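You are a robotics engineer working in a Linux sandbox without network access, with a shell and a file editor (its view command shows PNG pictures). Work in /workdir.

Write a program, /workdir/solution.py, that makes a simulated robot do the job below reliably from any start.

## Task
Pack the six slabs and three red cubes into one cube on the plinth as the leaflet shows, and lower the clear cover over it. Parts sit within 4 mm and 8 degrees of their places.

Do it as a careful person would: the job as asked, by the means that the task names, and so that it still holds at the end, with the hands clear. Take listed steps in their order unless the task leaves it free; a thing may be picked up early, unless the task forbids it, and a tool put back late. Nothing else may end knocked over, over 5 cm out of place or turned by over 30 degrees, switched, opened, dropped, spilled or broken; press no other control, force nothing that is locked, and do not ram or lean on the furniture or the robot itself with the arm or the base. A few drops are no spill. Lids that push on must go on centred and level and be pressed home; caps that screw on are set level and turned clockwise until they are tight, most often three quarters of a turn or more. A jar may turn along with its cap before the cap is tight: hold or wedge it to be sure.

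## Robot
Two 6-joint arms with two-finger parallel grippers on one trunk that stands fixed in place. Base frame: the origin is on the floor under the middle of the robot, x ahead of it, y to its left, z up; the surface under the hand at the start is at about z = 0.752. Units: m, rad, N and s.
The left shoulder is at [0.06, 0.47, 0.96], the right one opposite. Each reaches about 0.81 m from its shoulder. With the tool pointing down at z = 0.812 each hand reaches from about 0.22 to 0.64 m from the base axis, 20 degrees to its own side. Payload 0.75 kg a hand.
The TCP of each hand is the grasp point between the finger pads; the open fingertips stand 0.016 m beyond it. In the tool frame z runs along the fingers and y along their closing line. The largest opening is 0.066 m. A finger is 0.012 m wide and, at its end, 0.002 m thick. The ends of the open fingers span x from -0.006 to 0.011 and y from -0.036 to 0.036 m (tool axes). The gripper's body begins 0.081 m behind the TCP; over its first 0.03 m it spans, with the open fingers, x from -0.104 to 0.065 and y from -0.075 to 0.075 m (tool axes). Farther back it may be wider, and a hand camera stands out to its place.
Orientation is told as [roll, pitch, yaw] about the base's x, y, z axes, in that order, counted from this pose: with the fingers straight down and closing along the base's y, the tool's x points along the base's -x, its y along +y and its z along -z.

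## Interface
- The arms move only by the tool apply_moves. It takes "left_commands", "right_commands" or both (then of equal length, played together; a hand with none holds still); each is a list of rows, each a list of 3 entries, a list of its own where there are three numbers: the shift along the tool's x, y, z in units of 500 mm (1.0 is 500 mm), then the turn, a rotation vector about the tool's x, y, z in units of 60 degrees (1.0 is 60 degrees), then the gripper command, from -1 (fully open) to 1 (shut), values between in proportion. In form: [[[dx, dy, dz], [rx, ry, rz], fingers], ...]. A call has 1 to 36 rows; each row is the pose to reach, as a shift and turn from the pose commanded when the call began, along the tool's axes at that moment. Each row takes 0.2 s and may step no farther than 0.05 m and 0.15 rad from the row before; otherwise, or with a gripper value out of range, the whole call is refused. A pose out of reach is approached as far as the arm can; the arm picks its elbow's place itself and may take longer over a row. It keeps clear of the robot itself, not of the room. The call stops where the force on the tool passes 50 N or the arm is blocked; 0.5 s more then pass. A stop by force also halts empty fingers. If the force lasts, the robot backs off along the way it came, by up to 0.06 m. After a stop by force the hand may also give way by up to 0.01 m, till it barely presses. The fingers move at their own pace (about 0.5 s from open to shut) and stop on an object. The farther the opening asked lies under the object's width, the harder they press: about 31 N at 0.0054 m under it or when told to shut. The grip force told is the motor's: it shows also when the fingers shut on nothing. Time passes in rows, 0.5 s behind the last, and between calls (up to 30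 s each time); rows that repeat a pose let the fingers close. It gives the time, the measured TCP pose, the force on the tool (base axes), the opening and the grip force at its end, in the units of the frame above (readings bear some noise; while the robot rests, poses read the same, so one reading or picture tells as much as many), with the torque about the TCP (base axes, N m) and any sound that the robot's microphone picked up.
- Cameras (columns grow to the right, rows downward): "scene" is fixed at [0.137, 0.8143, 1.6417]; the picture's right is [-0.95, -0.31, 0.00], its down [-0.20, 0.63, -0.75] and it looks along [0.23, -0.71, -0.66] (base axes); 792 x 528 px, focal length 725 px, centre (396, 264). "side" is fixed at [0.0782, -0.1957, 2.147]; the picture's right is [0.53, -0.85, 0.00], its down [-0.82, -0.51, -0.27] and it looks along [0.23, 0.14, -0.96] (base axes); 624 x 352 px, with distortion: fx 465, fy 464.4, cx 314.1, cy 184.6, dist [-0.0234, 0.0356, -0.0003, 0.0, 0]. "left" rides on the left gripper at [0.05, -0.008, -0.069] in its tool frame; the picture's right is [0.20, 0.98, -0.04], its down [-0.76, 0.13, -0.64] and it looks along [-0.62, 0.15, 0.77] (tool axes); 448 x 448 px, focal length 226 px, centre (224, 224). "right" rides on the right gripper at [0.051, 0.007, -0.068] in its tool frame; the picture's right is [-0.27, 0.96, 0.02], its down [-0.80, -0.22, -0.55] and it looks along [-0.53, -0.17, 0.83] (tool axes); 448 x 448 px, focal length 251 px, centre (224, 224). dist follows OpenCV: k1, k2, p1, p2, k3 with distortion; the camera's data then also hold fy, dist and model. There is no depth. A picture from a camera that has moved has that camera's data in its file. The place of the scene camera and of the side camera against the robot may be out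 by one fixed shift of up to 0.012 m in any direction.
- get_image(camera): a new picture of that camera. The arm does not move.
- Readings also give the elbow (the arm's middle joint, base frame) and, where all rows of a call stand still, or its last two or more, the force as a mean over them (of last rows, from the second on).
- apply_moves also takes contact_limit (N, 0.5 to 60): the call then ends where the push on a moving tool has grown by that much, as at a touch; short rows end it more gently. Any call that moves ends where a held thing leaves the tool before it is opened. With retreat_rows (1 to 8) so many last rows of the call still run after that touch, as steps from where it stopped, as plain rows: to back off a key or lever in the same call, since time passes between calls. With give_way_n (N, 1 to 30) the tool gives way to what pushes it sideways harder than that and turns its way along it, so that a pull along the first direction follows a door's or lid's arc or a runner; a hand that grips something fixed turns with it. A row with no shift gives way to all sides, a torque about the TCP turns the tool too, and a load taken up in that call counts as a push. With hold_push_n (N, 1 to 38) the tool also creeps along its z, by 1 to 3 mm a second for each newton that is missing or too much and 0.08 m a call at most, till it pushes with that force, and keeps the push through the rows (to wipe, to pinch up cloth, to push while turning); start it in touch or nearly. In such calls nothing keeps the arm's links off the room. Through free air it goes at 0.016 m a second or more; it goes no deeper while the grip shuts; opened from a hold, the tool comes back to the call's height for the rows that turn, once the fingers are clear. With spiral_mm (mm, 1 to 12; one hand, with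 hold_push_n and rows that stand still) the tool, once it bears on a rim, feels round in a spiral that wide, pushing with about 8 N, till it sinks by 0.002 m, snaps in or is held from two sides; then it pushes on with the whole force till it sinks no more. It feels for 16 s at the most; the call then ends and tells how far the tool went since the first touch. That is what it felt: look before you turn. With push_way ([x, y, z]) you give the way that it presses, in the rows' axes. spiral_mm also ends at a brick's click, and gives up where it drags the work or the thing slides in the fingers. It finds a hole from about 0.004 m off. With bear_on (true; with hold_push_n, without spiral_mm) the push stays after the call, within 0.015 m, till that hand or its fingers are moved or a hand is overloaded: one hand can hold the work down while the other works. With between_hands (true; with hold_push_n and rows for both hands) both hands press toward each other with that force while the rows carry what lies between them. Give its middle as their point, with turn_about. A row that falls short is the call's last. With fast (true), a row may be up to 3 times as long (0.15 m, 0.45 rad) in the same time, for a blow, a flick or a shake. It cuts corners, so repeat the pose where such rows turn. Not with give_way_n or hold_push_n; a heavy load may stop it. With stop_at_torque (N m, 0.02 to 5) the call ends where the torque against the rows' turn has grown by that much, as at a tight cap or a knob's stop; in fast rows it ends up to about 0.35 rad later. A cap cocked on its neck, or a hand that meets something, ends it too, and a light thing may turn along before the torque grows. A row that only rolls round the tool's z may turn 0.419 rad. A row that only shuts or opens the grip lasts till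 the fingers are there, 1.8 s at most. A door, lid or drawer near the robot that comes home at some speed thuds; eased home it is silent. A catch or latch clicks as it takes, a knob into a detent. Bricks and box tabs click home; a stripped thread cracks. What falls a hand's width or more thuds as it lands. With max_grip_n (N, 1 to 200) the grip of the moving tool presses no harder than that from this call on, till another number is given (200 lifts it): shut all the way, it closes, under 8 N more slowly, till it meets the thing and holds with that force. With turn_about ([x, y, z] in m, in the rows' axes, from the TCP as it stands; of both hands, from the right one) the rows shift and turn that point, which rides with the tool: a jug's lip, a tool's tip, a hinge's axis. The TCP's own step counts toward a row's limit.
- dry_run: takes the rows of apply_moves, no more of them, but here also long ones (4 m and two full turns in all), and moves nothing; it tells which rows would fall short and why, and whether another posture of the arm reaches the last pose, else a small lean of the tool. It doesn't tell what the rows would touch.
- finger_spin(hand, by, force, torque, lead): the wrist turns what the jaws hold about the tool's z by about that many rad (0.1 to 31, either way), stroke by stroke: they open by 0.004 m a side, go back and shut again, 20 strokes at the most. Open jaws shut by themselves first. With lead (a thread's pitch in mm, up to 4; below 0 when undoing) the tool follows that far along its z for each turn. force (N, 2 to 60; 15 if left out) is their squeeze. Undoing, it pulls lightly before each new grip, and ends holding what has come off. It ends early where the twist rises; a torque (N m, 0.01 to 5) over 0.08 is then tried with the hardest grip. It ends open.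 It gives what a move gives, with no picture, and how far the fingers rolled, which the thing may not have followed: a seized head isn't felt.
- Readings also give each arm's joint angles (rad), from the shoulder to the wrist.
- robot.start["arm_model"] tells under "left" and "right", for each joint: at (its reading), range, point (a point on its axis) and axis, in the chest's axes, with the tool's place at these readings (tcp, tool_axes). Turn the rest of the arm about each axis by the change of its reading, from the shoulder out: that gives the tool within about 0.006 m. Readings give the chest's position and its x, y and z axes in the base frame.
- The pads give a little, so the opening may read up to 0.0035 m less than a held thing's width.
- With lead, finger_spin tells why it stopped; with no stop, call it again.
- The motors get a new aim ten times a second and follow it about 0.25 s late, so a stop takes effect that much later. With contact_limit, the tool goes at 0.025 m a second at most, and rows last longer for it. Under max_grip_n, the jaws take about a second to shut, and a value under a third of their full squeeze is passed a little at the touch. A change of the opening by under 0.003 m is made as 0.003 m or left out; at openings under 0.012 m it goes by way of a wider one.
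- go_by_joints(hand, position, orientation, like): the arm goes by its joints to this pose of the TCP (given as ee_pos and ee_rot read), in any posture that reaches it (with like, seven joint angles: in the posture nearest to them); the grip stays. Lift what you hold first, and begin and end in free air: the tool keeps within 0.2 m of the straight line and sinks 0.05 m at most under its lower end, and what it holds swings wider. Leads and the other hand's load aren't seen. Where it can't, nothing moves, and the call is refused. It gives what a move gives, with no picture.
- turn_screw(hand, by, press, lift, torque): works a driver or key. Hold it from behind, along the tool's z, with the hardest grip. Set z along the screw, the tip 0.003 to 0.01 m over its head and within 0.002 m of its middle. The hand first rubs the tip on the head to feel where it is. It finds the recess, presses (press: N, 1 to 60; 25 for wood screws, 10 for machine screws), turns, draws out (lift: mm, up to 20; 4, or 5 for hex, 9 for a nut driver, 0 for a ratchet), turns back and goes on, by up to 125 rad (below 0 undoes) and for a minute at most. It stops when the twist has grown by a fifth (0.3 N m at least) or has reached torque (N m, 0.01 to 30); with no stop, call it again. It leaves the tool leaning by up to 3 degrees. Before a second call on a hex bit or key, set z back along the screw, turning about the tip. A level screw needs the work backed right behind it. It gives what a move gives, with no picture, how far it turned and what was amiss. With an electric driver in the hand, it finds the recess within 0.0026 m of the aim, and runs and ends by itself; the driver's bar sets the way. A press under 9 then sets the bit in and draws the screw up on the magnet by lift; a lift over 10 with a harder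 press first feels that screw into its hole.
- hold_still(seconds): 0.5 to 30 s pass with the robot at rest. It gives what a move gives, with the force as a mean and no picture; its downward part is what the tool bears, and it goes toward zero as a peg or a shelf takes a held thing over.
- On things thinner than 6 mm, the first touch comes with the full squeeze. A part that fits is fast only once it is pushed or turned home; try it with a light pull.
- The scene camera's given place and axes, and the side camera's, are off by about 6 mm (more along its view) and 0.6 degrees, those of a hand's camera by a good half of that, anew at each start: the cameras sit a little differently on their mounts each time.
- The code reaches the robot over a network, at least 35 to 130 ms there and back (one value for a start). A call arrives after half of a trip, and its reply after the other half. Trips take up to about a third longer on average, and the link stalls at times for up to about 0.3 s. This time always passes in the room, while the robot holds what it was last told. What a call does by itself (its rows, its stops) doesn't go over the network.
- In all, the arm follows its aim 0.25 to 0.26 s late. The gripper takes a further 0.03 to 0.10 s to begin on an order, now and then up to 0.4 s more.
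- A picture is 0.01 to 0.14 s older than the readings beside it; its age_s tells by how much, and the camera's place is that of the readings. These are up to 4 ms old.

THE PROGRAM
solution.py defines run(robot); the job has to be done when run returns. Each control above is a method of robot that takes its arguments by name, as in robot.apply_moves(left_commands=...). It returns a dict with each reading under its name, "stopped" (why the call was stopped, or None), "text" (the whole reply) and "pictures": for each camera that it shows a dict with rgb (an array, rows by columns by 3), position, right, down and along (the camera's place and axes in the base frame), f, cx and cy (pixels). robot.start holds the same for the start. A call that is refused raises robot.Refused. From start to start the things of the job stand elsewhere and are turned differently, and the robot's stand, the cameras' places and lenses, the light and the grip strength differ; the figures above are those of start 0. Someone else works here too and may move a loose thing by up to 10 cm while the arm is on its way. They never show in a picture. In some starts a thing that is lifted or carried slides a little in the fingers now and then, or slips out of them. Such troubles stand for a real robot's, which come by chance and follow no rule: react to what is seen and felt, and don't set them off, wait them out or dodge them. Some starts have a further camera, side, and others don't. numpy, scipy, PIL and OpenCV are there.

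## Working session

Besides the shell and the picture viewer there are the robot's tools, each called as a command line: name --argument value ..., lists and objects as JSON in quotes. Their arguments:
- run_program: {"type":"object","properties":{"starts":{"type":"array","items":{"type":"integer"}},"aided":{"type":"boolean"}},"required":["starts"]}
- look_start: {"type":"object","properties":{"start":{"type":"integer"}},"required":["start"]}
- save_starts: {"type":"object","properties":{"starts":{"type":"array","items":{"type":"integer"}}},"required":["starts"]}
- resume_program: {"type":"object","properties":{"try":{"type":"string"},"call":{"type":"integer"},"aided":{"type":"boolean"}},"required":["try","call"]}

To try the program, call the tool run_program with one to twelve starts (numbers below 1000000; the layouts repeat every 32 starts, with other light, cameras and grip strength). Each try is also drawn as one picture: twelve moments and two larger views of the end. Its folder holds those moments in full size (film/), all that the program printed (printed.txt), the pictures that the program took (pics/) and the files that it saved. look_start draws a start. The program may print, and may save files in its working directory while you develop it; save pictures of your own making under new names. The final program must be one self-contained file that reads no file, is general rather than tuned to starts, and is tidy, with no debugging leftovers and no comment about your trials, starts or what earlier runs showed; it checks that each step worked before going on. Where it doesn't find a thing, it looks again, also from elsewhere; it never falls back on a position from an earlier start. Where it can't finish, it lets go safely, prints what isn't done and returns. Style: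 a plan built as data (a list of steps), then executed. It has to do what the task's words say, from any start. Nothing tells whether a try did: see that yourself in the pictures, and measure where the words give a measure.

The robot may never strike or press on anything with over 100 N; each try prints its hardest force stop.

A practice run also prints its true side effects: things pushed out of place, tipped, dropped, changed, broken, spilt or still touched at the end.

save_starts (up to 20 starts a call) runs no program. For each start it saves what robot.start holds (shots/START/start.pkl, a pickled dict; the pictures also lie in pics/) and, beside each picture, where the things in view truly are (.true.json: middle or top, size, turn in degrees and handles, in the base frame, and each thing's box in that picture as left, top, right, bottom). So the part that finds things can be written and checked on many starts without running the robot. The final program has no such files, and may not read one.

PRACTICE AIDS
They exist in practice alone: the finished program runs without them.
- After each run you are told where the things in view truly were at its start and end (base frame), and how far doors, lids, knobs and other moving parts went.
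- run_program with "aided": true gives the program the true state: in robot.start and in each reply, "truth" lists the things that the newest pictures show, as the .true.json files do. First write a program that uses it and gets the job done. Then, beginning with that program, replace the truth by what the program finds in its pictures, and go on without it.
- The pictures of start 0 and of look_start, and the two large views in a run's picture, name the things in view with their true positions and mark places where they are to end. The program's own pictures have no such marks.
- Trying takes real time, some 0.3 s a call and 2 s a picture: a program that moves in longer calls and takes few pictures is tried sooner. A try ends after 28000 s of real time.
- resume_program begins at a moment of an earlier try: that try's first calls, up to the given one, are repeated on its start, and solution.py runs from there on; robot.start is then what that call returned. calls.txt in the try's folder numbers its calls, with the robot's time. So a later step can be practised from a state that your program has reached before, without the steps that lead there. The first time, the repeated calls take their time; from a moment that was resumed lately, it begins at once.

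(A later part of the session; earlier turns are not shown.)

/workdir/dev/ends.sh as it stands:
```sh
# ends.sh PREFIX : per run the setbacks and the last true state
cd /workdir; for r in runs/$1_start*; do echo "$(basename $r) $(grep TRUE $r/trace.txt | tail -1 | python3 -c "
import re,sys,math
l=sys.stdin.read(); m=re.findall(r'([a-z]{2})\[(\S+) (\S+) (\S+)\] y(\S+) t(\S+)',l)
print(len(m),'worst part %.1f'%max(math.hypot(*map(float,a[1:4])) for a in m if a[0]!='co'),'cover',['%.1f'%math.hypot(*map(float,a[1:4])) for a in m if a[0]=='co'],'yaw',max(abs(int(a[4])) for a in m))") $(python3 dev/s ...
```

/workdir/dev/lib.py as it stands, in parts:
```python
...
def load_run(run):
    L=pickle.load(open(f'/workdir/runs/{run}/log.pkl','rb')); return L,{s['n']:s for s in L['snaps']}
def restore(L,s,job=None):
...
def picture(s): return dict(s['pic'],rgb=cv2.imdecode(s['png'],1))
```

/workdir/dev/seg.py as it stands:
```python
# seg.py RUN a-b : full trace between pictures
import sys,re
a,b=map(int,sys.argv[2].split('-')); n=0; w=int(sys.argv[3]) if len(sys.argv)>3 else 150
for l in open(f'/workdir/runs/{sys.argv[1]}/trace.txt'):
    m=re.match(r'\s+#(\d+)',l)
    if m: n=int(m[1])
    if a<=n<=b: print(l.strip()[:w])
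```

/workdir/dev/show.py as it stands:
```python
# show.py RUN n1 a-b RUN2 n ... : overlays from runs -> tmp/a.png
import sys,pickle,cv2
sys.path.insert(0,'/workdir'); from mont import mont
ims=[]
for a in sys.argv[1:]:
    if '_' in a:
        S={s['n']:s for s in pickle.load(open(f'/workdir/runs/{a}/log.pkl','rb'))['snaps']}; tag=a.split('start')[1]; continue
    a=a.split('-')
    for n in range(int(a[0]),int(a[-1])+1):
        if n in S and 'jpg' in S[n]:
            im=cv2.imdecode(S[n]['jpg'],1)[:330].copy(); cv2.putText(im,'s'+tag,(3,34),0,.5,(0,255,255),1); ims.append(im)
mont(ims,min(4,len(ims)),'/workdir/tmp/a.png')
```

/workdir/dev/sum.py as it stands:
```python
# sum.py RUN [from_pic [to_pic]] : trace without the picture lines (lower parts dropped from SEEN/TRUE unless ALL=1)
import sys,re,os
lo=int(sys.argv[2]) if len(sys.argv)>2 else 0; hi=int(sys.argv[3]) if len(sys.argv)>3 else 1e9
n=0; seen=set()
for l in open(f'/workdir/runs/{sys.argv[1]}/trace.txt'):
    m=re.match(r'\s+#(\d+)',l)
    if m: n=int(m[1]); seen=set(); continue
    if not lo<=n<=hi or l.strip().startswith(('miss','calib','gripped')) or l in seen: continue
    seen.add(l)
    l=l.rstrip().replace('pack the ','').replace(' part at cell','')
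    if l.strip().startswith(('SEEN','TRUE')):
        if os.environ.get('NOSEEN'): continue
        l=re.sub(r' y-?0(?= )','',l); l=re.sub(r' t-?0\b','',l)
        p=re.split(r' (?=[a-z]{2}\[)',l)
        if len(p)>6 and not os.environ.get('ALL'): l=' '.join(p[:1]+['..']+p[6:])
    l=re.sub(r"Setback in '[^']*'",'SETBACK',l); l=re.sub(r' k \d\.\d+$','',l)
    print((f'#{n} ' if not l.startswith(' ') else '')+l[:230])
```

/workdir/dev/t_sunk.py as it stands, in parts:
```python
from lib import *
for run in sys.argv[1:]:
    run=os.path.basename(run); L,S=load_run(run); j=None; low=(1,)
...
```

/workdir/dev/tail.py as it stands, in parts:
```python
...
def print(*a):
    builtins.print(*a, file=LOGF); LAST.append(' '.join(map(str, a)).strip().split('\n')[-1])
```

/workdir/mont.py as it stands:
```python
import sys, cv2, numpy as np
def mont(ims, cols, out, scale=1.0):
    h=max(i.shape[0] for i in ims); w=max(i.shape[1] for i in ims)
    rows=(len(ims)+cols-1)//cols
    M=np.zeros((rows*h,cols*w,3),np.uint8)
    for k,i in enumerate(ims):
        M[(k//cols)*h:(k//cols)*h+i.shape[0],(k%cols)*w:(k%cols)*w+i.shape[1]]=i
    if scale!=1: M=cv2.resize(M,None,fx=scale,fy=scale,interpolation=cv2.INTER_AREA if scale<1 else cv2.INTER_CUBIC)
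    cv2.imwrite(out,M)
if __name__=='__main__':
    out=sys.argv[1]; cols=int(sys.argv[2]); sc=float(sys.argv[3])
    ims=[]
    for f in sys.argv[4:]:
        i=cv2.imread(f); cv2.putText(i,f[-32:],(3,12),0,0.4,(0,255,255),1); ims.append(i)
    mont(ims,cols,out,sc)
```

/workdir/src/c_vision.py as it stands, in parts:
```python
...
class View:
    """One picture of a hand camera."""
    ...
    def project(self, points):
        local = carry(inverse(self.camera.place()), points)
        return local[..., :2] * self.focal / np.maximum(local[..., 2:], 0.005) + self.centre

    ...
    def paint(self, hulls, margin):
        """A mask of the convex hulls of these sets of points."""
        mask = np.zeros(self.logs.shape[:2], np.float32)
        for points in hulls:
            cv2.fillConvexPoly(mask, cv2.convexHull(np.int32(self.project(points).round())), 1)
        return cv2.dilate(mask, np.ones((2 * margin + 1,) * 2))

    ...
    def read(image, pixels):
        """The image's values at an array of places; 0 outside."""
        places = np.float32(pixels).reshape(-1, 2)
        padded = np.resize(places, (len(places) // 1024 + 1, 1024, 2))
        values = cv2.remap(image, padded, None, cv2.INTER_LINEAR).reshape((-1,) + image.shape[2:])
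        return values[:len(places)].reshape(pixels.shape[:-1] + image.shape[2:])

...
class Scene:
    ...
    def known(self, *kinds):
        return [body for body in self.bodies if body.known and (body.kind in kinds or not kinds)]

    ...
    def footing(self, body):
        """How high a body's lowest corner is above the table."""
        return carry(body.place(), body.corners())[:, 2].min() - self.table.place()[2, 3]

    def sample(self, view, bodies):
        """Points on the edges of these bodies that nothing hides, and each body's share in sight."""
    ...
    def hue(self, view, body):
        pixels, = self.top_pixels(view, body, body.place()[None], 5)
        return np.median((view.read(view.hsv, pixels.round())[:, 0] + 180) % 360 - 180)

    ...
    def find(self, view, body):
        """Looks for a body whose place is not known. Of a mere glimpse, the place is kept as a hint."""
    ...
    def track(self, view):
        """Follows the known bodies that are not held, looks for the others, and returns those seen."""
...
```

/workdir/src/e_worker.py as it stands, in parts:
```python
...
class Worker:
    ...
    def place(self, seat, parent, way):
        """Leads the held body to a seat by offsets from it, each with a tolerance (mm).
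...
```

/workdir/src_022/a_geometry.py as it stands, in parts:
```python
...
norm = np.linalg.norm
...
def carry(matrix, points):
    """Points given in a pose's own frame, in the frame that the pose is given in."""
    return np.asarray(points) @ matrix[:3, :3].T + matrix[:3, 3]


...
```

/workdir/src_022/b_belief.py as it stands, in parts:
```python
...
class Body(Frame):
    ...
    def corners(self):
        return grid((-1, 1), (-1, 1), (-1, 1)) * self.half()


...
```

```bash
cd /workdir && bash dev/ends.sh 024 2>&1 | grep ^024 | cut -c1-330; NOSEEN=1 python3 dev/sum.py 024_start51 0 60 | cut -c1-120 | head -20;  python3 dev/seg.py 024_start51 176-190 150 | head -50
```

```text
024_start197 10 worst part 1.9 cover ['1.1'] yaw 1 #29 the cream thing is no longer where it was;#90 stopped in row 7 (left hand): the held thing;#150 stopped in row 7 (right hand): the held thi;
024_start200 10 worst part 1.3 cover ['2.2'] yaw 0 
024_start201 10 worst part 1.5 cover ['1.0'] yaw 1 
024_start202 10 worst part 1.6 cover ['1.5'] yaw 37 
024_start203 10 worst part 1.8 cover ['1.2'] yaw 0 #107 the part caught on something;
024_start51 8 worst part 2.2 cover [] yaw 1 #190 the work is not where it was;#190 row 9 steps farther than a row can; nothing;#190 Not done: red (2, 2, 2); lower the cover ov;
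024_start52 9 worst part 1.8 cover [] yaw 38 #20 the work is not where it was;#221 the cover caught on something;
024_start53 10 worst part 1.5 cover ['1.0'] yaw 0 
#0 STEP find the things of the job call 0
#14 STEP draw the plinth into reach call 68
  route [490.1 -110.4] [352.1 -26.4] [340.1 15.6]
  grip right plinth [490.1 -110.4 755.5] lean 0 -0 w [18.7 32.7] cost 0.0
#21 STEP draw the plinth into reach call 95
  route [354.6 10.1] [342.6 16.1] [342.6 16.1]
  grip right plinth [354.6 10.1 757.2] lean 0 0 w [18.6 32.6] cost 0.0
#28 STEP mess call 120
   shove left blue [-30.4  10.1  -0. ] 3.210375435411143e-16 0.041 [ 16.5  -5.5 -98.5]
  TOPPLED blue [519.9 110.0 781.4]
#29 STEP cream (1, 0, 0) call 129
  grip right cream [434.9 -366.6 769.6] lean 0 0 w [47.7 61.7] cost 0.3
   hold cream 0.96>0.96 [-0.2 -1.4 -0.   0.3 -0.1  0. ]
#47 STEP red (0, 0, 0) call 176
  grip left red [501.2 178.2 768.6] lean 0 0 w [23.7 37.7] cost 0.3
   hold red 1.00>1.00 [ 1.   0.5  0.1 -0.6  0.1  0.2]
#176 c529 l k13 gr5/7 gr3/9 pl3/6 cr1/9 cr3/9 bo1/6
miss [0.2 -1.1 1.6] [-0.3 -0.6 -0.2] held [-2.7 -0.2 24.1] [9.6 0.2]
#177 c530 l k13 gr5/7 gr3/9 pl3/6 cr1/9 cr3/9 bo1/6
miss [-3.5 1.4 -0.3] [-0.3 -0.6 -0.2] held [-2.7 -0.2 24.1] [9.6 0.2]
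#178 c532 l k13 gr5/7 gr3/8 pl3/6 cr2/9 cr3/9 bo1/6
miss [-1.2 0.9 -0.4] [-0.5 -0.9 -0.2] held [-2.7 -0.2 24.2] [9.6 0.2]
#179 c534 l k13 gr5/8 gr3/9 pl3/6 cr2/9 cr3/9 bo1/6
miss [-0.4 0.1 -0.5] [-0.7 -1.1 -0.2] held [-2.7 -0.2 24.2] [9.6 0.2]
#180 c541 l k13 bl10/9 gr6/9 gr3/9 pl2/9 cr9/9
#181 c543 l k13 bl8/9 gr6/9 gr4/8 pl2/9 cr10/8 bo1/9 bo3/9
#182 c545 l k13 bl7/9 gr7/9 gr2/9 pl2/9 co2/8 cr10/9 bo6/9 bo2/9
SEEN [353.9 8.7] cr[0.2 -0.5 0.7] y-0 t1 re[0.7 -0.5 0.4] y0 t0 re[0.6 -1.4 0.0] y-0 t1 gr[0.2 -0.3 0.6] y-0 t0 bl[0.2 -0.0 -0.1] y0 t1 cr[0.6 -1.1 0.
TRUE [353.0 12.0] cr[0.6 -0.4 -0.0] y0 t0 re[0.1 -1.2 -0.0] y0 t0 re[0.9 -2.0 -0.0] y-1 t0 gr[0.8 -0.5 -0.0] y0 t0 bl[0.4 -0.2 -0.0] y0 t0 cr[1.4 -1.6
STEP pack the red part at cell (2, 2, 2) call 545 k 1.001
grip left red [650.7 118.5 768.3] lean 32 -32 w [23.6 37.6] cost 1.6
#183 c548 l k13 re10/9 bo3/5
#184 c551 l k13 re10/9 bo2/4 | re10/9
miss [-0.6 -1.4 0.1] [0.2 0.3 -0.5]
#185 c553 l k12 re9/9 bo2/5 | re9/9 | WEED
miss [0.5 -0.5 0.1] [0.1 -0.1 -0.1]
gripped [23.6 22.7]
#186 c556 l k12 bl6/9 gr1/9 gr1/9 pl0/9 cr2/9 bo7/8 bo1/9
#187 c558 l k12 bl6/9 gr2/9 gr1/9 cr3/9 bo6/8 bo1/9
hold red 0.41>1.00 [ -0.9  -1.4 -13.2  -0.1  -1.5   0.1]
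SHORT ["left hand out of reach, approached as far as the arm can: row 21 (row 21: the arm would meet the robot's body; short by 0.012 m and 0.035 rad)
SHORT ["left hand out of reach, approached as far as the arm can: row 1 (row 1: the arm would meet the robot's body; short by 0.01 m and 0.087 rad)"]
SHORT ["left hand out of reach, approached as far as the arm can: row 2 (row 2: the arm would meet the robot's body; short by 0.005 m and 0.07 rad)"]
#188 c562 l k12 bl1/1 pl1/4
#189 c563 l k12 bl1/1 pl1/3
#190 c564 l k12 bl1/2 pl1/3
Setback in 'pack the red part at cell (2, 2, 2)': the work is not where it was
STEP pack the red part at cell (2, 2, 2) call 564 k 1.001
Setback in 'pack the red part at cell (2, 2, 2)': row 9 steps farther than a row can; nothing moved
STEP pack the red part at cell (2, 2, 2) call 566 k 1.001
Setback in 'pack the red part at cell (2, 2, 2)': row 9 steps farther than a row can; nothing moved
STEP pack the red part at cell (2, 2, 2) call 568 k 1.001
Setback in 'pack the red part at cell (2, 2, 2)': row 9 steps farther than a row can; nothing moved
STEP pack the red part at cell (2, 2, 2) call 570 k 1.001
Setback in 'pack the red part at cell (2, 2, 2)': row 9 steps farther than a row can; nothing moved
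STEP pack the red part at cell (2, 2, 2) call 572 k 1.001
Setback in 'pack the red part at cell (2, 2, 2)': row 9 steps farther than a row can; nothing moved
STEP pack the red part at cell (2, 2, 2) call 574 k 1.001
Setback in 'pack the red part at cell (2, 2, 2)': row 9 steps farther than a row can; nothing moved
STEP pack the red part at cell (2, 2, 2) call 576 k 1.001
Setback in 'pack the red part at cell (2, 2, 2)': row 9 steps farther than a row can; nothing moved
STEP pack the red part at cell (2, 2, 2) call 578 k 1.001
Setback in 'pack the red part at cell (2, 2, 2)': row 9 steps farther than a row can; nothing moved
STEP pack the red part at cell (2, 2, 2) call 580 k 1.001
Setback in 'pack the red part at cell (2, 2, 2)': row 9 steps farther than a row can; nothing moved
Not done: pack the red part at cell (2, 2, 2); lower the cover over the cube; push the plinth back to where it stood; centre the cover; take the hands
```

```bash
cd /workdir && NOSEEN=1 python3 dev/sum.py 024_start52 | grep -v hold | cut -c1-120
```

```text
#0 STEP find the things of the job call 0
#14 STEP draw the plinth into reach call 66
  route [471.4 9.8] [339.4 15.8] [339.4 15.8]
  grip right plinth [471.4 9.8 753.6] lean 10 10 w [18.7 32.7] cost 0.2
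#20 SETBACK: the work is not where it was
#20 STEP draw the plinth into reach call 80
  route [525.1 -20.3] [339.1 15.7] [339.1 15.7]
  grip right plinth [525.1 -20.3 752.5] lean 10 10 w [18.7 32.7] cost 0.4
#34 STEP mess call 126
   shove left blue [-31.1   7.5  -0. ] 2.640225282197541e-16 0.041 [  8.5  -2.  -99.6]
  TOPPLED blue [581.5 237.3 776.6]
   shove left green [ -1.8 -31.9  -0. ] 2.356254299368412e-16 0.041 [ -1.9 -34.1 -94. ]
  TOPPLED green [560.7 114.0 765.8]
   shove left blue [-31.3  -6.7   0. ] -2.0465918739418676e-16 0.041 [-33.4  -7.2 -94. ]
  TOPPLED blue [410.9 181.3 777.0]
#39 STEP cream (1, 0, 0) call 155
  grip right cream [425.3 -104.4 762.0] lean 14 -0 w [47.9 61.9] cost 0.4
#51 STEP red (0, 0, 0) call 190
  grip left red [500.2 138.8 765.3] lean 0 0 w [23.7 37.7] cost 0.0
#78 STEP red (1, 1, 1) call 265
  grip left red [427.2 247.8 765.3] lean 0 0 w [23.7 37.7] cost 0.0
#90 STEP green (1, 2, 0) call 299
  grip left green [489.7 265.0 777.7] lean 0 0 w [47.8 61.8] cost 0.1
#103 STEP blue (0, 1, 0) call 337
  grip left blue [563.8 241.0 777.7] lean 0 -0 w [47.8 61.8] cost 0.0
#115 STEP cream (0, 1, 2) call 371
  grip right cream [377.7 -222.2 761.2] lean 4 10 w [47.8 61.8] cost 0.4
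#127 STEP green (0, 0, 1) call 403
  no grip
  grip left green [558.6 81.3 754.4] lean 45 45 w [47.7 61.7] cost 3.4
#136 STEP green (0, 0, 1) call 433
  grip left green [283.1 299.2 766.8] lean 0 0 w [47.7 61.7] cost 0.3
#149 STEP blue (2, 0, 1) call 467
  no grip
  grip left blue [350.7 173.7 754.1] lean 45 45 w [47.7 61.7] cost 3.0
#159 STEP blue (2, 0, 1) call 499
  grip left blue [281.0 177.7 766.9] lean 10 -10 w [47.7 61.7] cost 0.3
#174 STEP red (2, 2, 2) call 538
  grip left red [591.7 178.4 766.1] lean 10 10 w [23.7 37.7] cost 0.4
#187 STEP lower the cover over the cube call 573
  grip right cover [547.3 -215.1 789.9] lean 10 -10 w [23.7 37.7] cost 0.4
#221 SETBACK: the cover caught on something
#221 STEP square up the cube call 642
   shove left cream [-1.2 -5.9 -0. ] -1.6077524040558866 0.015 [-12.7 -63.  -76.7]
#232 STEP cream (0, 1, 2) call 682
   shove right green [0.8 4.1 0. ] -1.367013916340396 0.015 [  5.4  25.7 -96.5]
#242 STEP cream (0, 1, 2) call 717
  no grip
  grip right blue [370.3 1.5 810.2] lean 10 -10 w [47.7 61.7] cost 0.8
#251 STEP cream (0, 1, 2) call 745
  grip left cream [337.5 24.7 822.6] lean 10 -10 w [47.7 61.7] cost 1.2
#260 STEP cream (0, 1, 2) call 773
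  grip left green [329.9 -9.5 810.7] lean 0 -0 w [23.6 37.6] cost 3.5
#269 STEP red (1, 1, 1) call 800
   shove left red [-1.2 -6.  -0. ] -1.2319450428520566 0.015 [   0.3    0.  -100. ]
#277 STEP green (1, 2, 0) call 828
  grip right blue [322.5 29.3 786.7] lean 0 0 w [47.7 61.7] cost 10.0
#286 STEP green (1, 2, 0) call 858
  grip left green [250.3 119.4 766.5] lean 0 0 w [47.7 61.7] cost 0.3
#299 STEP blue (0, 1, 0) call 895
  grip right blue [341.3 -240.2 767.0] lean 10 10 w [47.7 61.7] cost 0.4
#312 STEP cream (0, 1, 2) call 931
  grip left cream [282.2 298.1 754.5] lean 10 10 w [47.7 61.7] cost 0.4
#323 STEP green (0, 0, 1) call 963
  no grip
  grip left green [357.2 107.1 755.0] lean 45 45 w [47.7 61.7] cost 3.2
#332 STEP green (0, 0, 1) call 992
  grip left green [283.5 299.9 766.9] lean 0 0 w [47.7 61.7] cost 0.3
#348 STEP blue (2, 0, 1) call 1031
  grip right blue [280.7 -299.0 766.7] lean 10 -10 w [47.7 61.7] cost 0.6
#366 STEP red (2, 2, 2) call 1076
  grip left red [312.8 186.4 754.5] lean 0 0 w [23.6 37.6] cost 0.3
#380 STEP lower the cover over the cube call 1113
  grip right cover [280.3 -150.3 778.5] lean 10 10 w [23.6 37.6] cost 0.4
#408 STEP push the plinth back to where it stood call 1177
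   shove right cover [ 59.8 -12.    0. ] 1.884503981882482 0.012 [ 41.7  -7.1 -90.6]
#413 STEP push the plinth back to where it stood call 1196
   shove right cover [ 60.1 -10.2   0. ] 0.14153715814510903 0.012 [ 41.7  -6.8 -90.6]
#417 STEP centre the cover call 1214
  grip right cover [442.6 -5.6 803.7] lean 18 -18 w [23.6 37.6] cost 0.4
#421 Traceback (most recent call last):
  File "solution.py", line 1938, in run
    try: real_run(Spy(robot))
         ~~~~~~~~^^^^^^^^^^^^
  File "solution.py", line 1847, in run
    step.action(job, *step.details)
    ~~~~~~~~~~~^^^^^^^^^^^^^^^^^^^^
  File "solution.py", line 1793, in centre_cover
    ~~~~~~~~~^^^^^^^^^^^^^^^^^^^^^^^^^^^^^^^^^^^^^^^^^^^^^^^^^^^^^
  File "solution.py", line 1292, in take
  File "solution.py", line 1256, in steer
    if not any(self.look().keys() & work or not work for _ in range(3)):
           ~~~^^^^^^^^^^^^^^^^^^^^^^^^^^^^^^^^^^^^^^^^^^^^^^^^^^^^^^^^^
  File "solution.py", line 1256, in <genexpr>
               ~~~~~~~~~^^
  File "solution.py", line 1119, in look
    trace("picture", self, picture)
    ~~~~~^^^^^^^^^^^^^^^^^^^^^^^^^^
  File "solution.py", line 1895, in trace
    if DEV['n'] > 420: raise RuntimeError('dev cut')
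                       ^^^^^^^^^^^^^^^^^^^^^^^^^^^^^
#421 RuntimeError: dev cut
#421 
```

```bash
cd /workdir/dev && cat > t_hue.py <<'E'
from lib import *
L,S=load_run(sys.argv[1]); j=None; H={}
for n in S:
    j=restore(L,S[n],j); v=None
    for i,b in enumerate(b for b in j.scene.bodies if b.kind=='red'):
        if b.known and b.parent is j.table:
            v=v or View(picture(S[n]),j.arm)
            if j.scene.sample(v,[b])[1][0]>.9: H.setdefault((i,j.arm.side),[]).append('%d:%.0f'%(n,j.scene.hue(v,b)))
    if n in(184,185): print(n,[round(j.scene.footing(b)*1e3,1) for b in j.scene.known('red')])
for k,v in H.items(): print(k,*v)
E
OPENBLAS_NUM_THREADS=1 python3 t_hue.py 024_start51; cd ..; python3 dev/show.py 024_start51 2 3 48 183 184 185 186 188
```

```text
184 [np.float64(20.3), np.float64(43.9), np.float64(11.9)]
185 [np.float64(20.3), np.float64(43.9), np.float64(11.9)]
(0, 'left') 2:14 5:15 6:15 48:14 49:14 50:14
(1, 'left') 2:17 4:18 5:15 6:14 66:15 67:15 68:15 69:16
(1, 'right') 12:15 21:15 22:14 28:15 46:13 47:13
(2, 'left') 13:25 14:24 81:23 102:21 103:25 157:19 158:17 183:31 184:49 185:59
(0, 'right') 21:16 22:15 28:16
```

View /workdir/tmp/a.png

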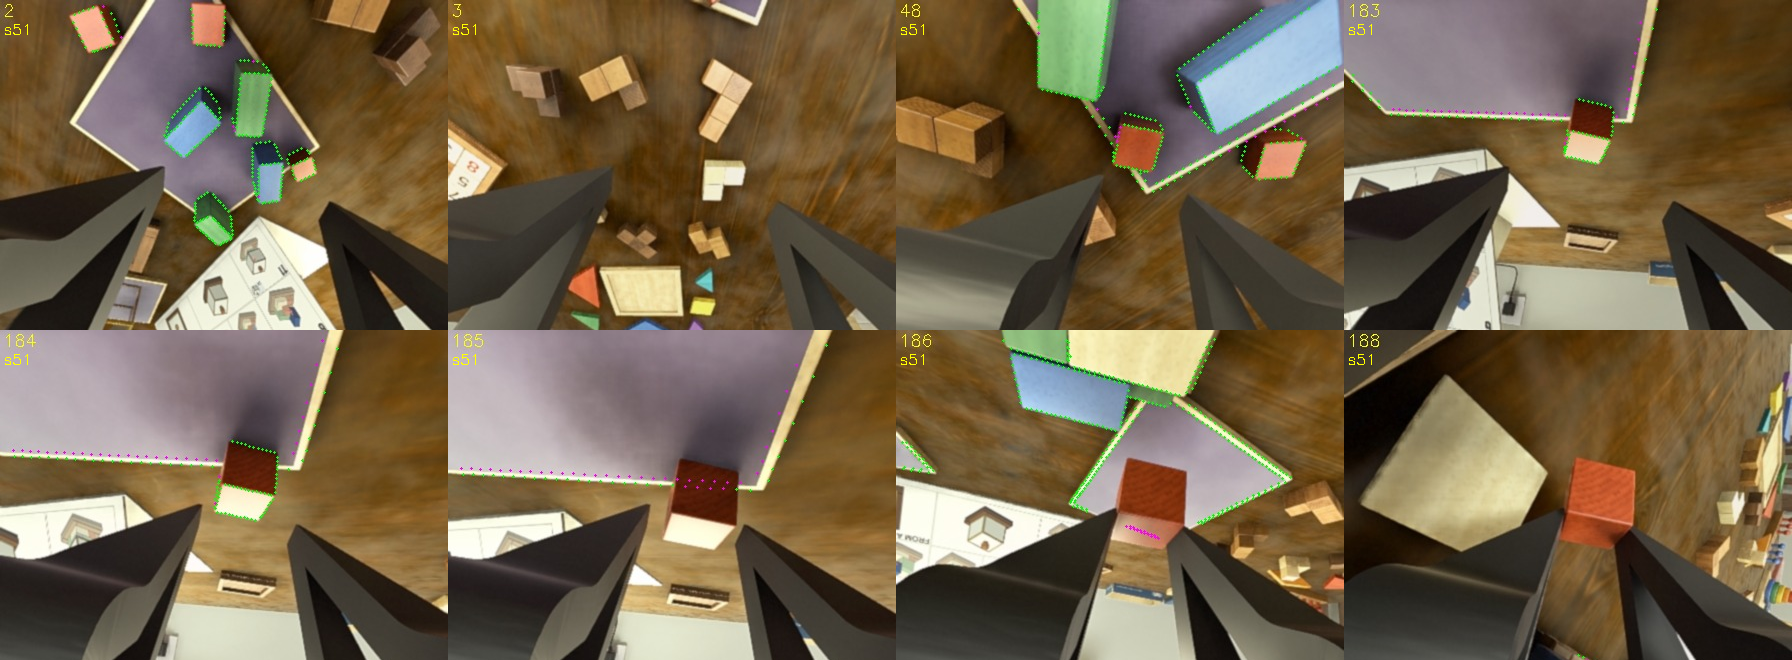

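```bash
cd /workdir/dev && cat > t_faces.py <<'E'
from lib import *
def trace(*a): pass
BROWNER=99
def silhouette(v,b):
    m=cv2.erode(v.paint([carry(b.place(),b.corners())],0)*v.free,np.ones((5,5)))>0
    top=v.paint([carry(b.place(),b.corners()[1::2])],0)>0
    return np.uint8(v.colours[m&top]),np.uint8(v.colours[m&~top])
out=[]
for run in sorted(glob.glob('../runs/01[4-7]_*')+glob.glob('../runs/02[0234]_*'))[int(sys.argv[1])::2]:
    run=os.path.basename(run)
    try: L,S=load_run(run); j=restore(L,S[1]); reds=[b.place()[:3,3] for b in restore(L,S[40]).scene.known('red')]
    except Exception as e: print(run,e); continue
    for n in [1,2,3,4,5,6,13,14]:
        if S[n]['arm']!='left': continue
        j=restore(L,S[n],j); j.scene.sought=None; v=View(picture(S[n]),j.arm); seen=j.scene.track(v)
        found=[b for b,m in seen.items() if b.kind=='red' and m.share>.8 and b.known]
        rec=[(b.place()[:3,3],silhouette(v,b),j.scene.footing(b)) for b in found]
        x=[b for b in j.scene.bodies if b.kind=='cream'][1]; x.kind='red'; x.known=False
        if j.scene.find(v,x): rec.append((x.place()[:3,3],silhouette(v,x),j.scene.footing(x)))
        x.kind='cream'
        for p,s,f in rec: out.append((run,n,p,min(norm(p-r) for r in reds),f,s,cv2.getRectSubPix(np.uint8(v.colours),(64,64),tuple(map(float,v.project(p))))))
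    print(run,len(out),flush=True)
pickle.dump(out,open(f'/workdir/tmp/faces{sys.argv[1]}.pkl','wb'))
E
(OPENBLAS_NUM_THREADS=1 python3 t_faces.py 0 > /tmp/o1 2>&1 & OPENBLAS_NUM_THREADS=1 python3 t_faces.py 1 > /tmp/o2 2>&1; wait); tail -n2 /tmp/o1 /tmp/o2
```

```text
==> /tmp/o1 <==
015_start33 68
015_start36 79

==> /tmp/o2 <==
014_start38 22
014_start40 32bash: 13224 Killed                     OPENBLAS_NUM_THREADS=1 python3 t_faces.py 1 > /tmp/o2 2>&1
bash: 13223 Killed                     OPENBLAS_NUM_THREADS=1 python3 t_faces.py 0 > /tmp/o1 2>&1
```

```bash
cd /workdir/dev && cat /sys/fs/cgroup/memory.max /sys/fs/cgroup/memory.current 2>/dev/null; df -h /workdir /tmp | cat; du -sh ../runs; python3 - <<'E'
s=open('t_faces.py').read()
s=s.replace("sorted(glob.glob('../runs/01[4-7]_*')+glob.glob('../runs/02[0234]_*'))[int(sys.argv[1])::2]","sys.argv[1:]").replace("faces{sys.argv[1]}.pkl","faces/{run}.pkl")
open('t_faces.py','w').write(s)
E
mkdir -p ../tmp/faces; ls -d ../runs/01[4-7]_* ../runs/02[0234]_* | OPENBLAS_NUM_THREADS=1 xargs -P2 -n1 python3 t_faces.py > /tmp/o1 2>&1; tail -n3 /tmp/o1; ls ../tmp/faces | wc -l
```

```text
Filesystem      Size  Used Avail Use% Mounted on
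/dev/vda        252G   24G   58G  30% /
/dev/vda        252G   24G   58G  30% /
22G	../runs
Still running in the background as job /tmp/bash_jobs.1000/1572ec69c21d (pid 13244).
```

```bash
cd /workdir; sed -n '558,568p' runs/024_start51/calls.txt | cut -c1-700; ALL=1 python3 dev/sum.py 024_start52 170 245 | cut -c1-250; python3 dev/seg.py 024_start52 190-222 130 | cut -c1-110
```

```text
558 798.9 s get_image
559 805.9 s apply_moves
560 806.6 s apply_moves
561 807.6 s apply_moves
562 807.7 s get_image
563 808.4 s get_image
564 809.0 s get_image
565 810.6 s apply_moves
566 812.1 s apply_moves
567 813.7 s apply_moves
568 815.3 s apply_moves
  SEEN [343.8 12.9] cr[0.5 -0.8 0.7] y-1 re[0.6 -0.4 0.3] re[1.9 -0.6 0.4] gr[0.6 -0.9 0.3] bl[0.2 -0.6 0.5] cr[0.7 -1.5 0.7] gr[0.5 -1.1 1.0] bl[0.5 -1.0 0.3]
  TRUE [342.0 15.0] cr[0.7 -0.8 -0.0] re[1.2 0.3 -0.0] re[1.2 -0.8 -0.1] y1 gr[0.7 -0.2 -0.1] bl[0.4 -0.3 -0.1] cr[0.7 -1.0 -0.2] gr[0.5 -0.6 -1.1] y27 bl[0.8 -0.5 -0.1]
#174 STEP red (2, 2, 2) call 538
  grip left red [591.7 178.4 766.1] lean 10 10 w [23.7 37.7] cost 0.4
   hold red 0.99>0.99 [-0.3 -1.2  0.6 -0.1  0.3  0.6]
  SEEN [344.0 12.6] cr[0.5 -0.7 0.7] y-1 re[0.6 -0.4 0.3] re[-0.0 0.0 0.0] gr[0.4 -0.9 0.4] bl[0.2 -0.6 0.5] cr[0.5 -1.7 0.7] gr[0.5 -1.4 0.9] bl[0.5 -0.8 0.0] re[0.3 0.2 0.1]
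  TRUE [342.0 15.0] cr[0.7 -0.8 -0.0] re[1.2 0.3 -0.0] re[1.2 -0.8 -0.1] y1 gr[0.7 -0.2 -0.1] bl[0.4 -0.3 -0.1] cr[0.7 -1.0 -0.2] gr[0.5 -0.6 -1.1] y28 bl[0.8 -0.5 -0.1] re[0.6 1.1 -0.2] y1
#187 STEP lower the cover over the cube call 573
  grip right cover [547.3 -215.1 789.9] lean 10 -10 w [23.7 37.7] cost 0.4
   hold cover 0.84>0.86 [-0.  -0.8  0.1  0.1 -0.  -0.1]
   hold cover 0.85>0.86 [ 0. -0. -0.  0.  0. -0.]
#221 SETBACK: the cover caught on something
#221 STEP square up the cube call 642
   hold cover 0.26>0.77 [-3.   0.  -3.6  0.1 -2.3 -1.6]
  SEEN [344.2 11.5] cr[0.5 -0.8 0.7] y-1 re[0.6 -0.4 0.3] re[-1.0 0.0 0.0] gr[0.4 -0.9 0.4] bl[0.0 -0.4 0.5] cr[2.7 6.3 0.8] y2 gr[2.3 -3.8 1.0] y1 bl[3.5 7.6 0.3] y1
  TRUE [342.0 15.0] cr[0.7 -0.8 -0.0] re[1.2 0.2 -0.0] re[1.2 -0.8 -0.1] y1 gr[0.7 -0.2 -0.1] bl[0.4 -0.3 -0.1] cr[0.7 -1.0 -0.1] gr[0.5 -0.6 -1.1] y28 bl[0.8 -0.5 -0.1] re[0.6 1.1 -0.1] y1
   shove left cream [-1.2 -5.9 -0. ] -1.6077524040558866 0.015 [-12.7 -63.  -76.7]
  SEEN [344.1 12.2] cr[0.5 -0.8 0.7] y-1 re[0.6 -0.4 0.3] re[-0.9 0.0 0.0] gr[0.4 -0.9 0.4] bl[0.0 -0.5 0.6] cr[3.3 -1.3 0.9] gr[2.6 -4.4 1.0] y1 bl[3.9 6.9 0.4] y1
  TRUE [342.0 15.0] cr[0.7 -0.8 -0.0] re[1.2 0.2 -0.0] re[1.8 6.5 -0.1] y2 bl[0.2 0.7 -0.1] cr[3.6 -0.4 -0.1] gr[3.2 -4.2 -1.1] y-24 bl[4.4 7.4 -0.1] y1
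#232 STEP cream (0, 1, 2) call 682
   shove right green [0.8 4.1 0. ] -1.367013916340396 0.015 [  5.4  25.7 -96.5]
  SEEN [344.1 12.7] cr[0.6 -0.8 0.7] y-1 re[0.6 -0.3 0.4] re[-0.9 0.0 0.0] gr[0.3 -0.9 0.5] bl[0.1 -0.5 0.7] cr[3.4 -1.0 0.8] gr[2.7 -0.5 0.9] bl[3.9 6.3 0.5] y1
  TRUE [342.0 15.0] cr[0.7 -0.8 -0.0] re[1.2 0.2 -0.0] re[1.8 6.5 -0.1] y2 bl[0.2 0.7 -0.1] cr[3.7 -0.4 -0.1] gr[3.2 -4.2 -1.1] y-24 bl[4.4 7.4 -0.1] y1
#242 STEP cream (0, 1, 2) call 717
  no grip
  grip right blue [370.3 1.5 810.2] lean 10 -10 w [47.7 61.7] cost 0.8
#190 c582 r k13 co6/9 bo7/4 bo1/9 | co6/9 bo1/9
miss [0.2 1.1 0.6] [0.3 0.2 0.0]
gripped [23.7 22.6]
#191 c585 r k13 bl4/9 cr5/9 re7/9 bo3/9
#192 c587 r k13 bl4/9 gr2/0 pl0/9 cr7/9 re7/9 bo3/9 | bl4/9 pl0/9 cr7/9 re7/9 bo3/9
hold cover 0.84>0.86 [-0.  -0.8  0.1  0.1 -0.  -0.1]
#193 c589 r k13 bl4/9 gr2/0 pl0/9 cr6/9 re7/9 bo3/9 | bl4/9 pl0/9 cr6/9 re7/9 bo3/9
miss [-0.1 1.3 3.2] [0.5 -0.0 -0.2] held [12.4 -0.9 64.5] [-9.7 0.4]
#194 c591 r k13 bl5/9 gr2/9 pl0/6 cr5/9 re7/9 bo2/9
miss [0.2 1.2 4.3] [0.3 -0.0 -0.1] held [12.4 -0.9 64.5] [-9.7 0.4]
#195 c593 r k13 bl5/9 gr2/9 pl0/9 cr5/9 re7/9 bo2/9
miss [1.2 2.8 4.2] [0.6 -0.2 -0.2] held [12.4 -0.9 64.5] [-9.7 0.4]
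#196 c595 r k13 bl4/9 gr3/4 pl0/8 cr6/9 re7/9 bo3/9 | bl4/9 pl0/9 cr6/9 re7/9 bo3/9
miss [-1.3 -1.5 -4.0] [-0.7 0.6 -0.2] held [12.4 -0.9 64.5] [-9.7 0.4]
#197 c597 r k13 bl4/9 gr2/9 pl0/8 cr6/9 re7/9 bo3/9
miss [1.6 0.8 -3.5] [-0.2 0.2 -0.3] held [12.4 -0.9 64.5] [-9.7 0.4]
#198 c599 r k13 bl4/9 cr5/9 re7/9 bo3/9
#199 c601 r k13 bl4/9 gr1/2 pl0/9 cr7/9 re7/9 bo3/9 | bl4/9 pl0/9 cr7/9 re7/9 bo3/9
hold cover 0.85>0.86 [ 0. -0. -0.  0.  0. -0.]
#200 c603 r k13 bl4/9 gr3/7 pl0/9 cr6/9 re7/9 bo3/9
miss [-0.0 0.8 3.3] [0.2 0.0 -0.2] held [12.4 -0.9 64.5] [-9.7 0.4]
#201 c605 r k13 bl4/9 gr2/9 pl0/9 cr5/9 re7/9 bo2/9
miss [0.3 1.1 3.3] [0.2 -0.1 -0.1] held [12.4 -0.9 64.5] [-9.7 0.4]
#202 c606 r k13 bl5/9 gr2/9 pl0/7 cr5/9 re7/9 bo2/9
miss [0.3 1.0 -0.5] [0.1 -0.1 -0.1] held [12.4 -0.9 64.5] [-9.7 0.4]
#203 c608 r k13 bl5/9 gr2/9 pl0/7 cr5/9 re7/9 bo2/9
miss [0.3 1.0 -0.4] [0.1 -0.1 -0.1] held [12.4 -0.9 64.5] [-9.7 0.4]
#204 c610 r k13 bl5/9 gr2/9 pl0/7 cr5/9 re7/9 bo2/9
miss [0.2 1.0 -0.3] [0.1 -0.2 -0.1] held [12.4 -0.9 64.5] [-9.7 0.4]
#205 c612 r k13 bl5/9 gr2/9 pl0/7 cr5/9 re7/9 bo2/9
miss [0.2 1.0 -0.3] [0.1 -0.2 -0.1] held [12.4 -0.9 64.5] [-9.7 0.4]
#206 c614 r k13 bl5/9 gr2/9 pl0/7 cr5/9 re7/9 bo2/9
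miss [0.2 0.9 -0.3] [0.0 -0.2 -0.2] held [12.4 -0.9 64.5] [-9.7 0.4]
#207 c616 r k13 bl5/9 gr2/9 pl0/6 cr5/9 re7/9 bo2/9
miss [0.2 0.9 -0.3] [0.0 -0.2 -0.2] held [12.4 -0.9 64.5] [-9.7 0.4]
#208 c617 r k13 bl4/9 gr2/9 pl0/7 cr5/9 re7/9 bo2/9
miss [0.2 0.9 -4.3] [0.0 -0.2 -0.2] held [12.4 -0.9 64.5] [-9.7 0.4]
#209 c619 r k13 bl4/9 gr4/8 pl0/9 cr5/9 re7/9 bo2/9
miss [-2.0 -2.3 -3.6] [-0.6 0.2 -0.1] held [12.4 -0.9 64.5] [-9.7 0.4]
#210 c621 r k13 bl4/9 gr3/9 pl0/6 cr5/9 re7/9 bo2/9
miss [0.2 0.1 -2.5] [-0.1 -0.3 -0.4] held [12.4 -0.9 64.5] [-9.7 0.4]
#211 c623 r k13 bl5/9 gr2/9 pl0/9 cr5/9 re6/9 bo2/9
miss [1.1 1.9 1.1] [0.5 -0.6 -0.3] held [12.4 -0.9 64.5] [-9.7 0.4]
#212 c625 r k13 bl4/9 gr3/8 pl0/9 cr5/9 re6/9 bo2/9
miss [-0.4 -0.4 1.0] [0.1 -0.3 -0.2] held [12.4 -0.9 64.5] [-9.7 0.4]
#213 c626 r k13 bl4/9 gr3/8 pl0/8 cr5/9 re6/9 bo2/9
miss [-0.4 -0.4 -3.0] [0.1 -0.2 -0.1] held [12.4 -0.9 64.5] [-9.7 0.4]
#214 c628 r k13 bl4/9 gr4/9 pl0/7 cr5/9 re6/9 bo2/9
miss [-1.1 -1.5 -3.0] [-0.1 -0.0 -0.1] held [12.4 -0.9 64.5] [-9.7 0.4]
#215 c630 r k13 bl5/9 gr3/8 pl0/9 cr5/9 re6/9 bo2/9
miss [-0.1 -0.4 -2.1] [0.2 -0.2 -0.2] held [12.4 -0.9 64.5] [-9.7 0.4]
#216 c632 r k13 bl5/9 gr2/9 pl0/9 cr5/9 re6/9 bo2/9
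miss [0.1 -0.2 -1.7] [0.3 -0.3 -0.2] held [12.4 -0.9 64.5] [-9.7 0.4]
#217 c634 r k13 bl5/9 gr3/8 pl0/9 cr5/9 re6/9 bo2/8
miss [0.1 0.5 4.1] [0.3 -0.0 -0.0] held [12.4 -0.9 64.5] [-9.7 0.4]
#218 c636 r k13 bl5/7 gr3/4 pl0/9 cr5/5 re6/4 bo2/8 | bl5/7 pl0/9 cr5/5 bo2/8 | AGAIN plinth 0.69/0.35>0.87/14
miss [1.3 0.9 0.8] [0.6 -0.4 -0.9] held [12.4 -0.9 64.5] [-9.7 0.4]
#219 c638 r k13 bl5/9 gr2/5 pl0/3 cr5/9 re6/9 bo2/8 | bl5/9 gr2/5 cr5/9 re6/9 bo2/8
miss [-0.6 -2.2 0.7] [0.1 0.0 -0.9] held [12.4 -0.9 64.5] [-9.7 0.4]
#220 c640 r k13 bl5/9 gr3/5 pl0/3 cr5/9 re6/9 bo2/8 | bl5/8 cr5/9 re6/9 bo2/8
miss [0.2 -0.9 0.8] [0.3 -0.1 -0.9] held [12.4 -0.9 64.5] [-9.7 0.4]
#221 c642 r k13 bl5/5 gr7/2 pl0/6 cr5/2 re7/1 bo2/8 | pl0/9 bo2/8
miss [-4.4 -4.7 -18.7] [-1.6 1.2 -1.3] held [12.4 -0.9 64.5] [-9.7 0.4]
Setback in 'lower the cover over the cube': the cover caught on something
STEP square up the cube call 642 k 1.002
#222 c646 r k13 bo2/9
```

```bash
cd /workdir; cat dev/show.py; python3 - <<'E'
import cv2,numpy as np,glob
ims=[]
for c in (591,595,616,619,632,634,636,642):
    f=glob.glob(f'runs/024_start52/pics/{c}_right.png')[0]
    im=cv2.resize(cv2.imread(f)[20:270,100:350],None,fx=2,fy=2,interpolation=cv2.INTER_CUBIC); cv2.putText(im,str(c),(3,16),0,.6,(0,255,255),1); ims.append(im)
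cv2.imwrite('tmp/b.png',np.vstack([np.hstack(ims[:4]),np.hstack(ims[4:])]))
E
```

```text
# show.py RUN n1 a-b RUN2 n ... : overlays from runs -> tmp/a.png
import sys,pickle,cv2
sys.path.insert(0,'/workdir'); from mont import mont
ims=[]
for a in sys.argv[1:]:
    if '_' in a:
        S={s['n']:s for s in pickle.load(open(f'/workdir/runs/{a}/log.pkl','rb'))['snaps']}; tag=a.split('start')[1]; continue
    a=a.split('-')
    for n in range(int(a[0]),int(a[-1])+1):
        if n in S and 'jpg' in S[n]:
            im=cv2.imdecode(S[n]['jpg'],1)[:330].copy(); cv2.putText(im,'s'+tag,(3,34),0,.5,(0,255,255),1); ims.append(im)
mont(ims,min(4,len(ims)),'/workdir/tmp/a.png')Traceback (most recent call last):
  File "<stdin>", line 4, in <module>
IndexError: list index out of range
```

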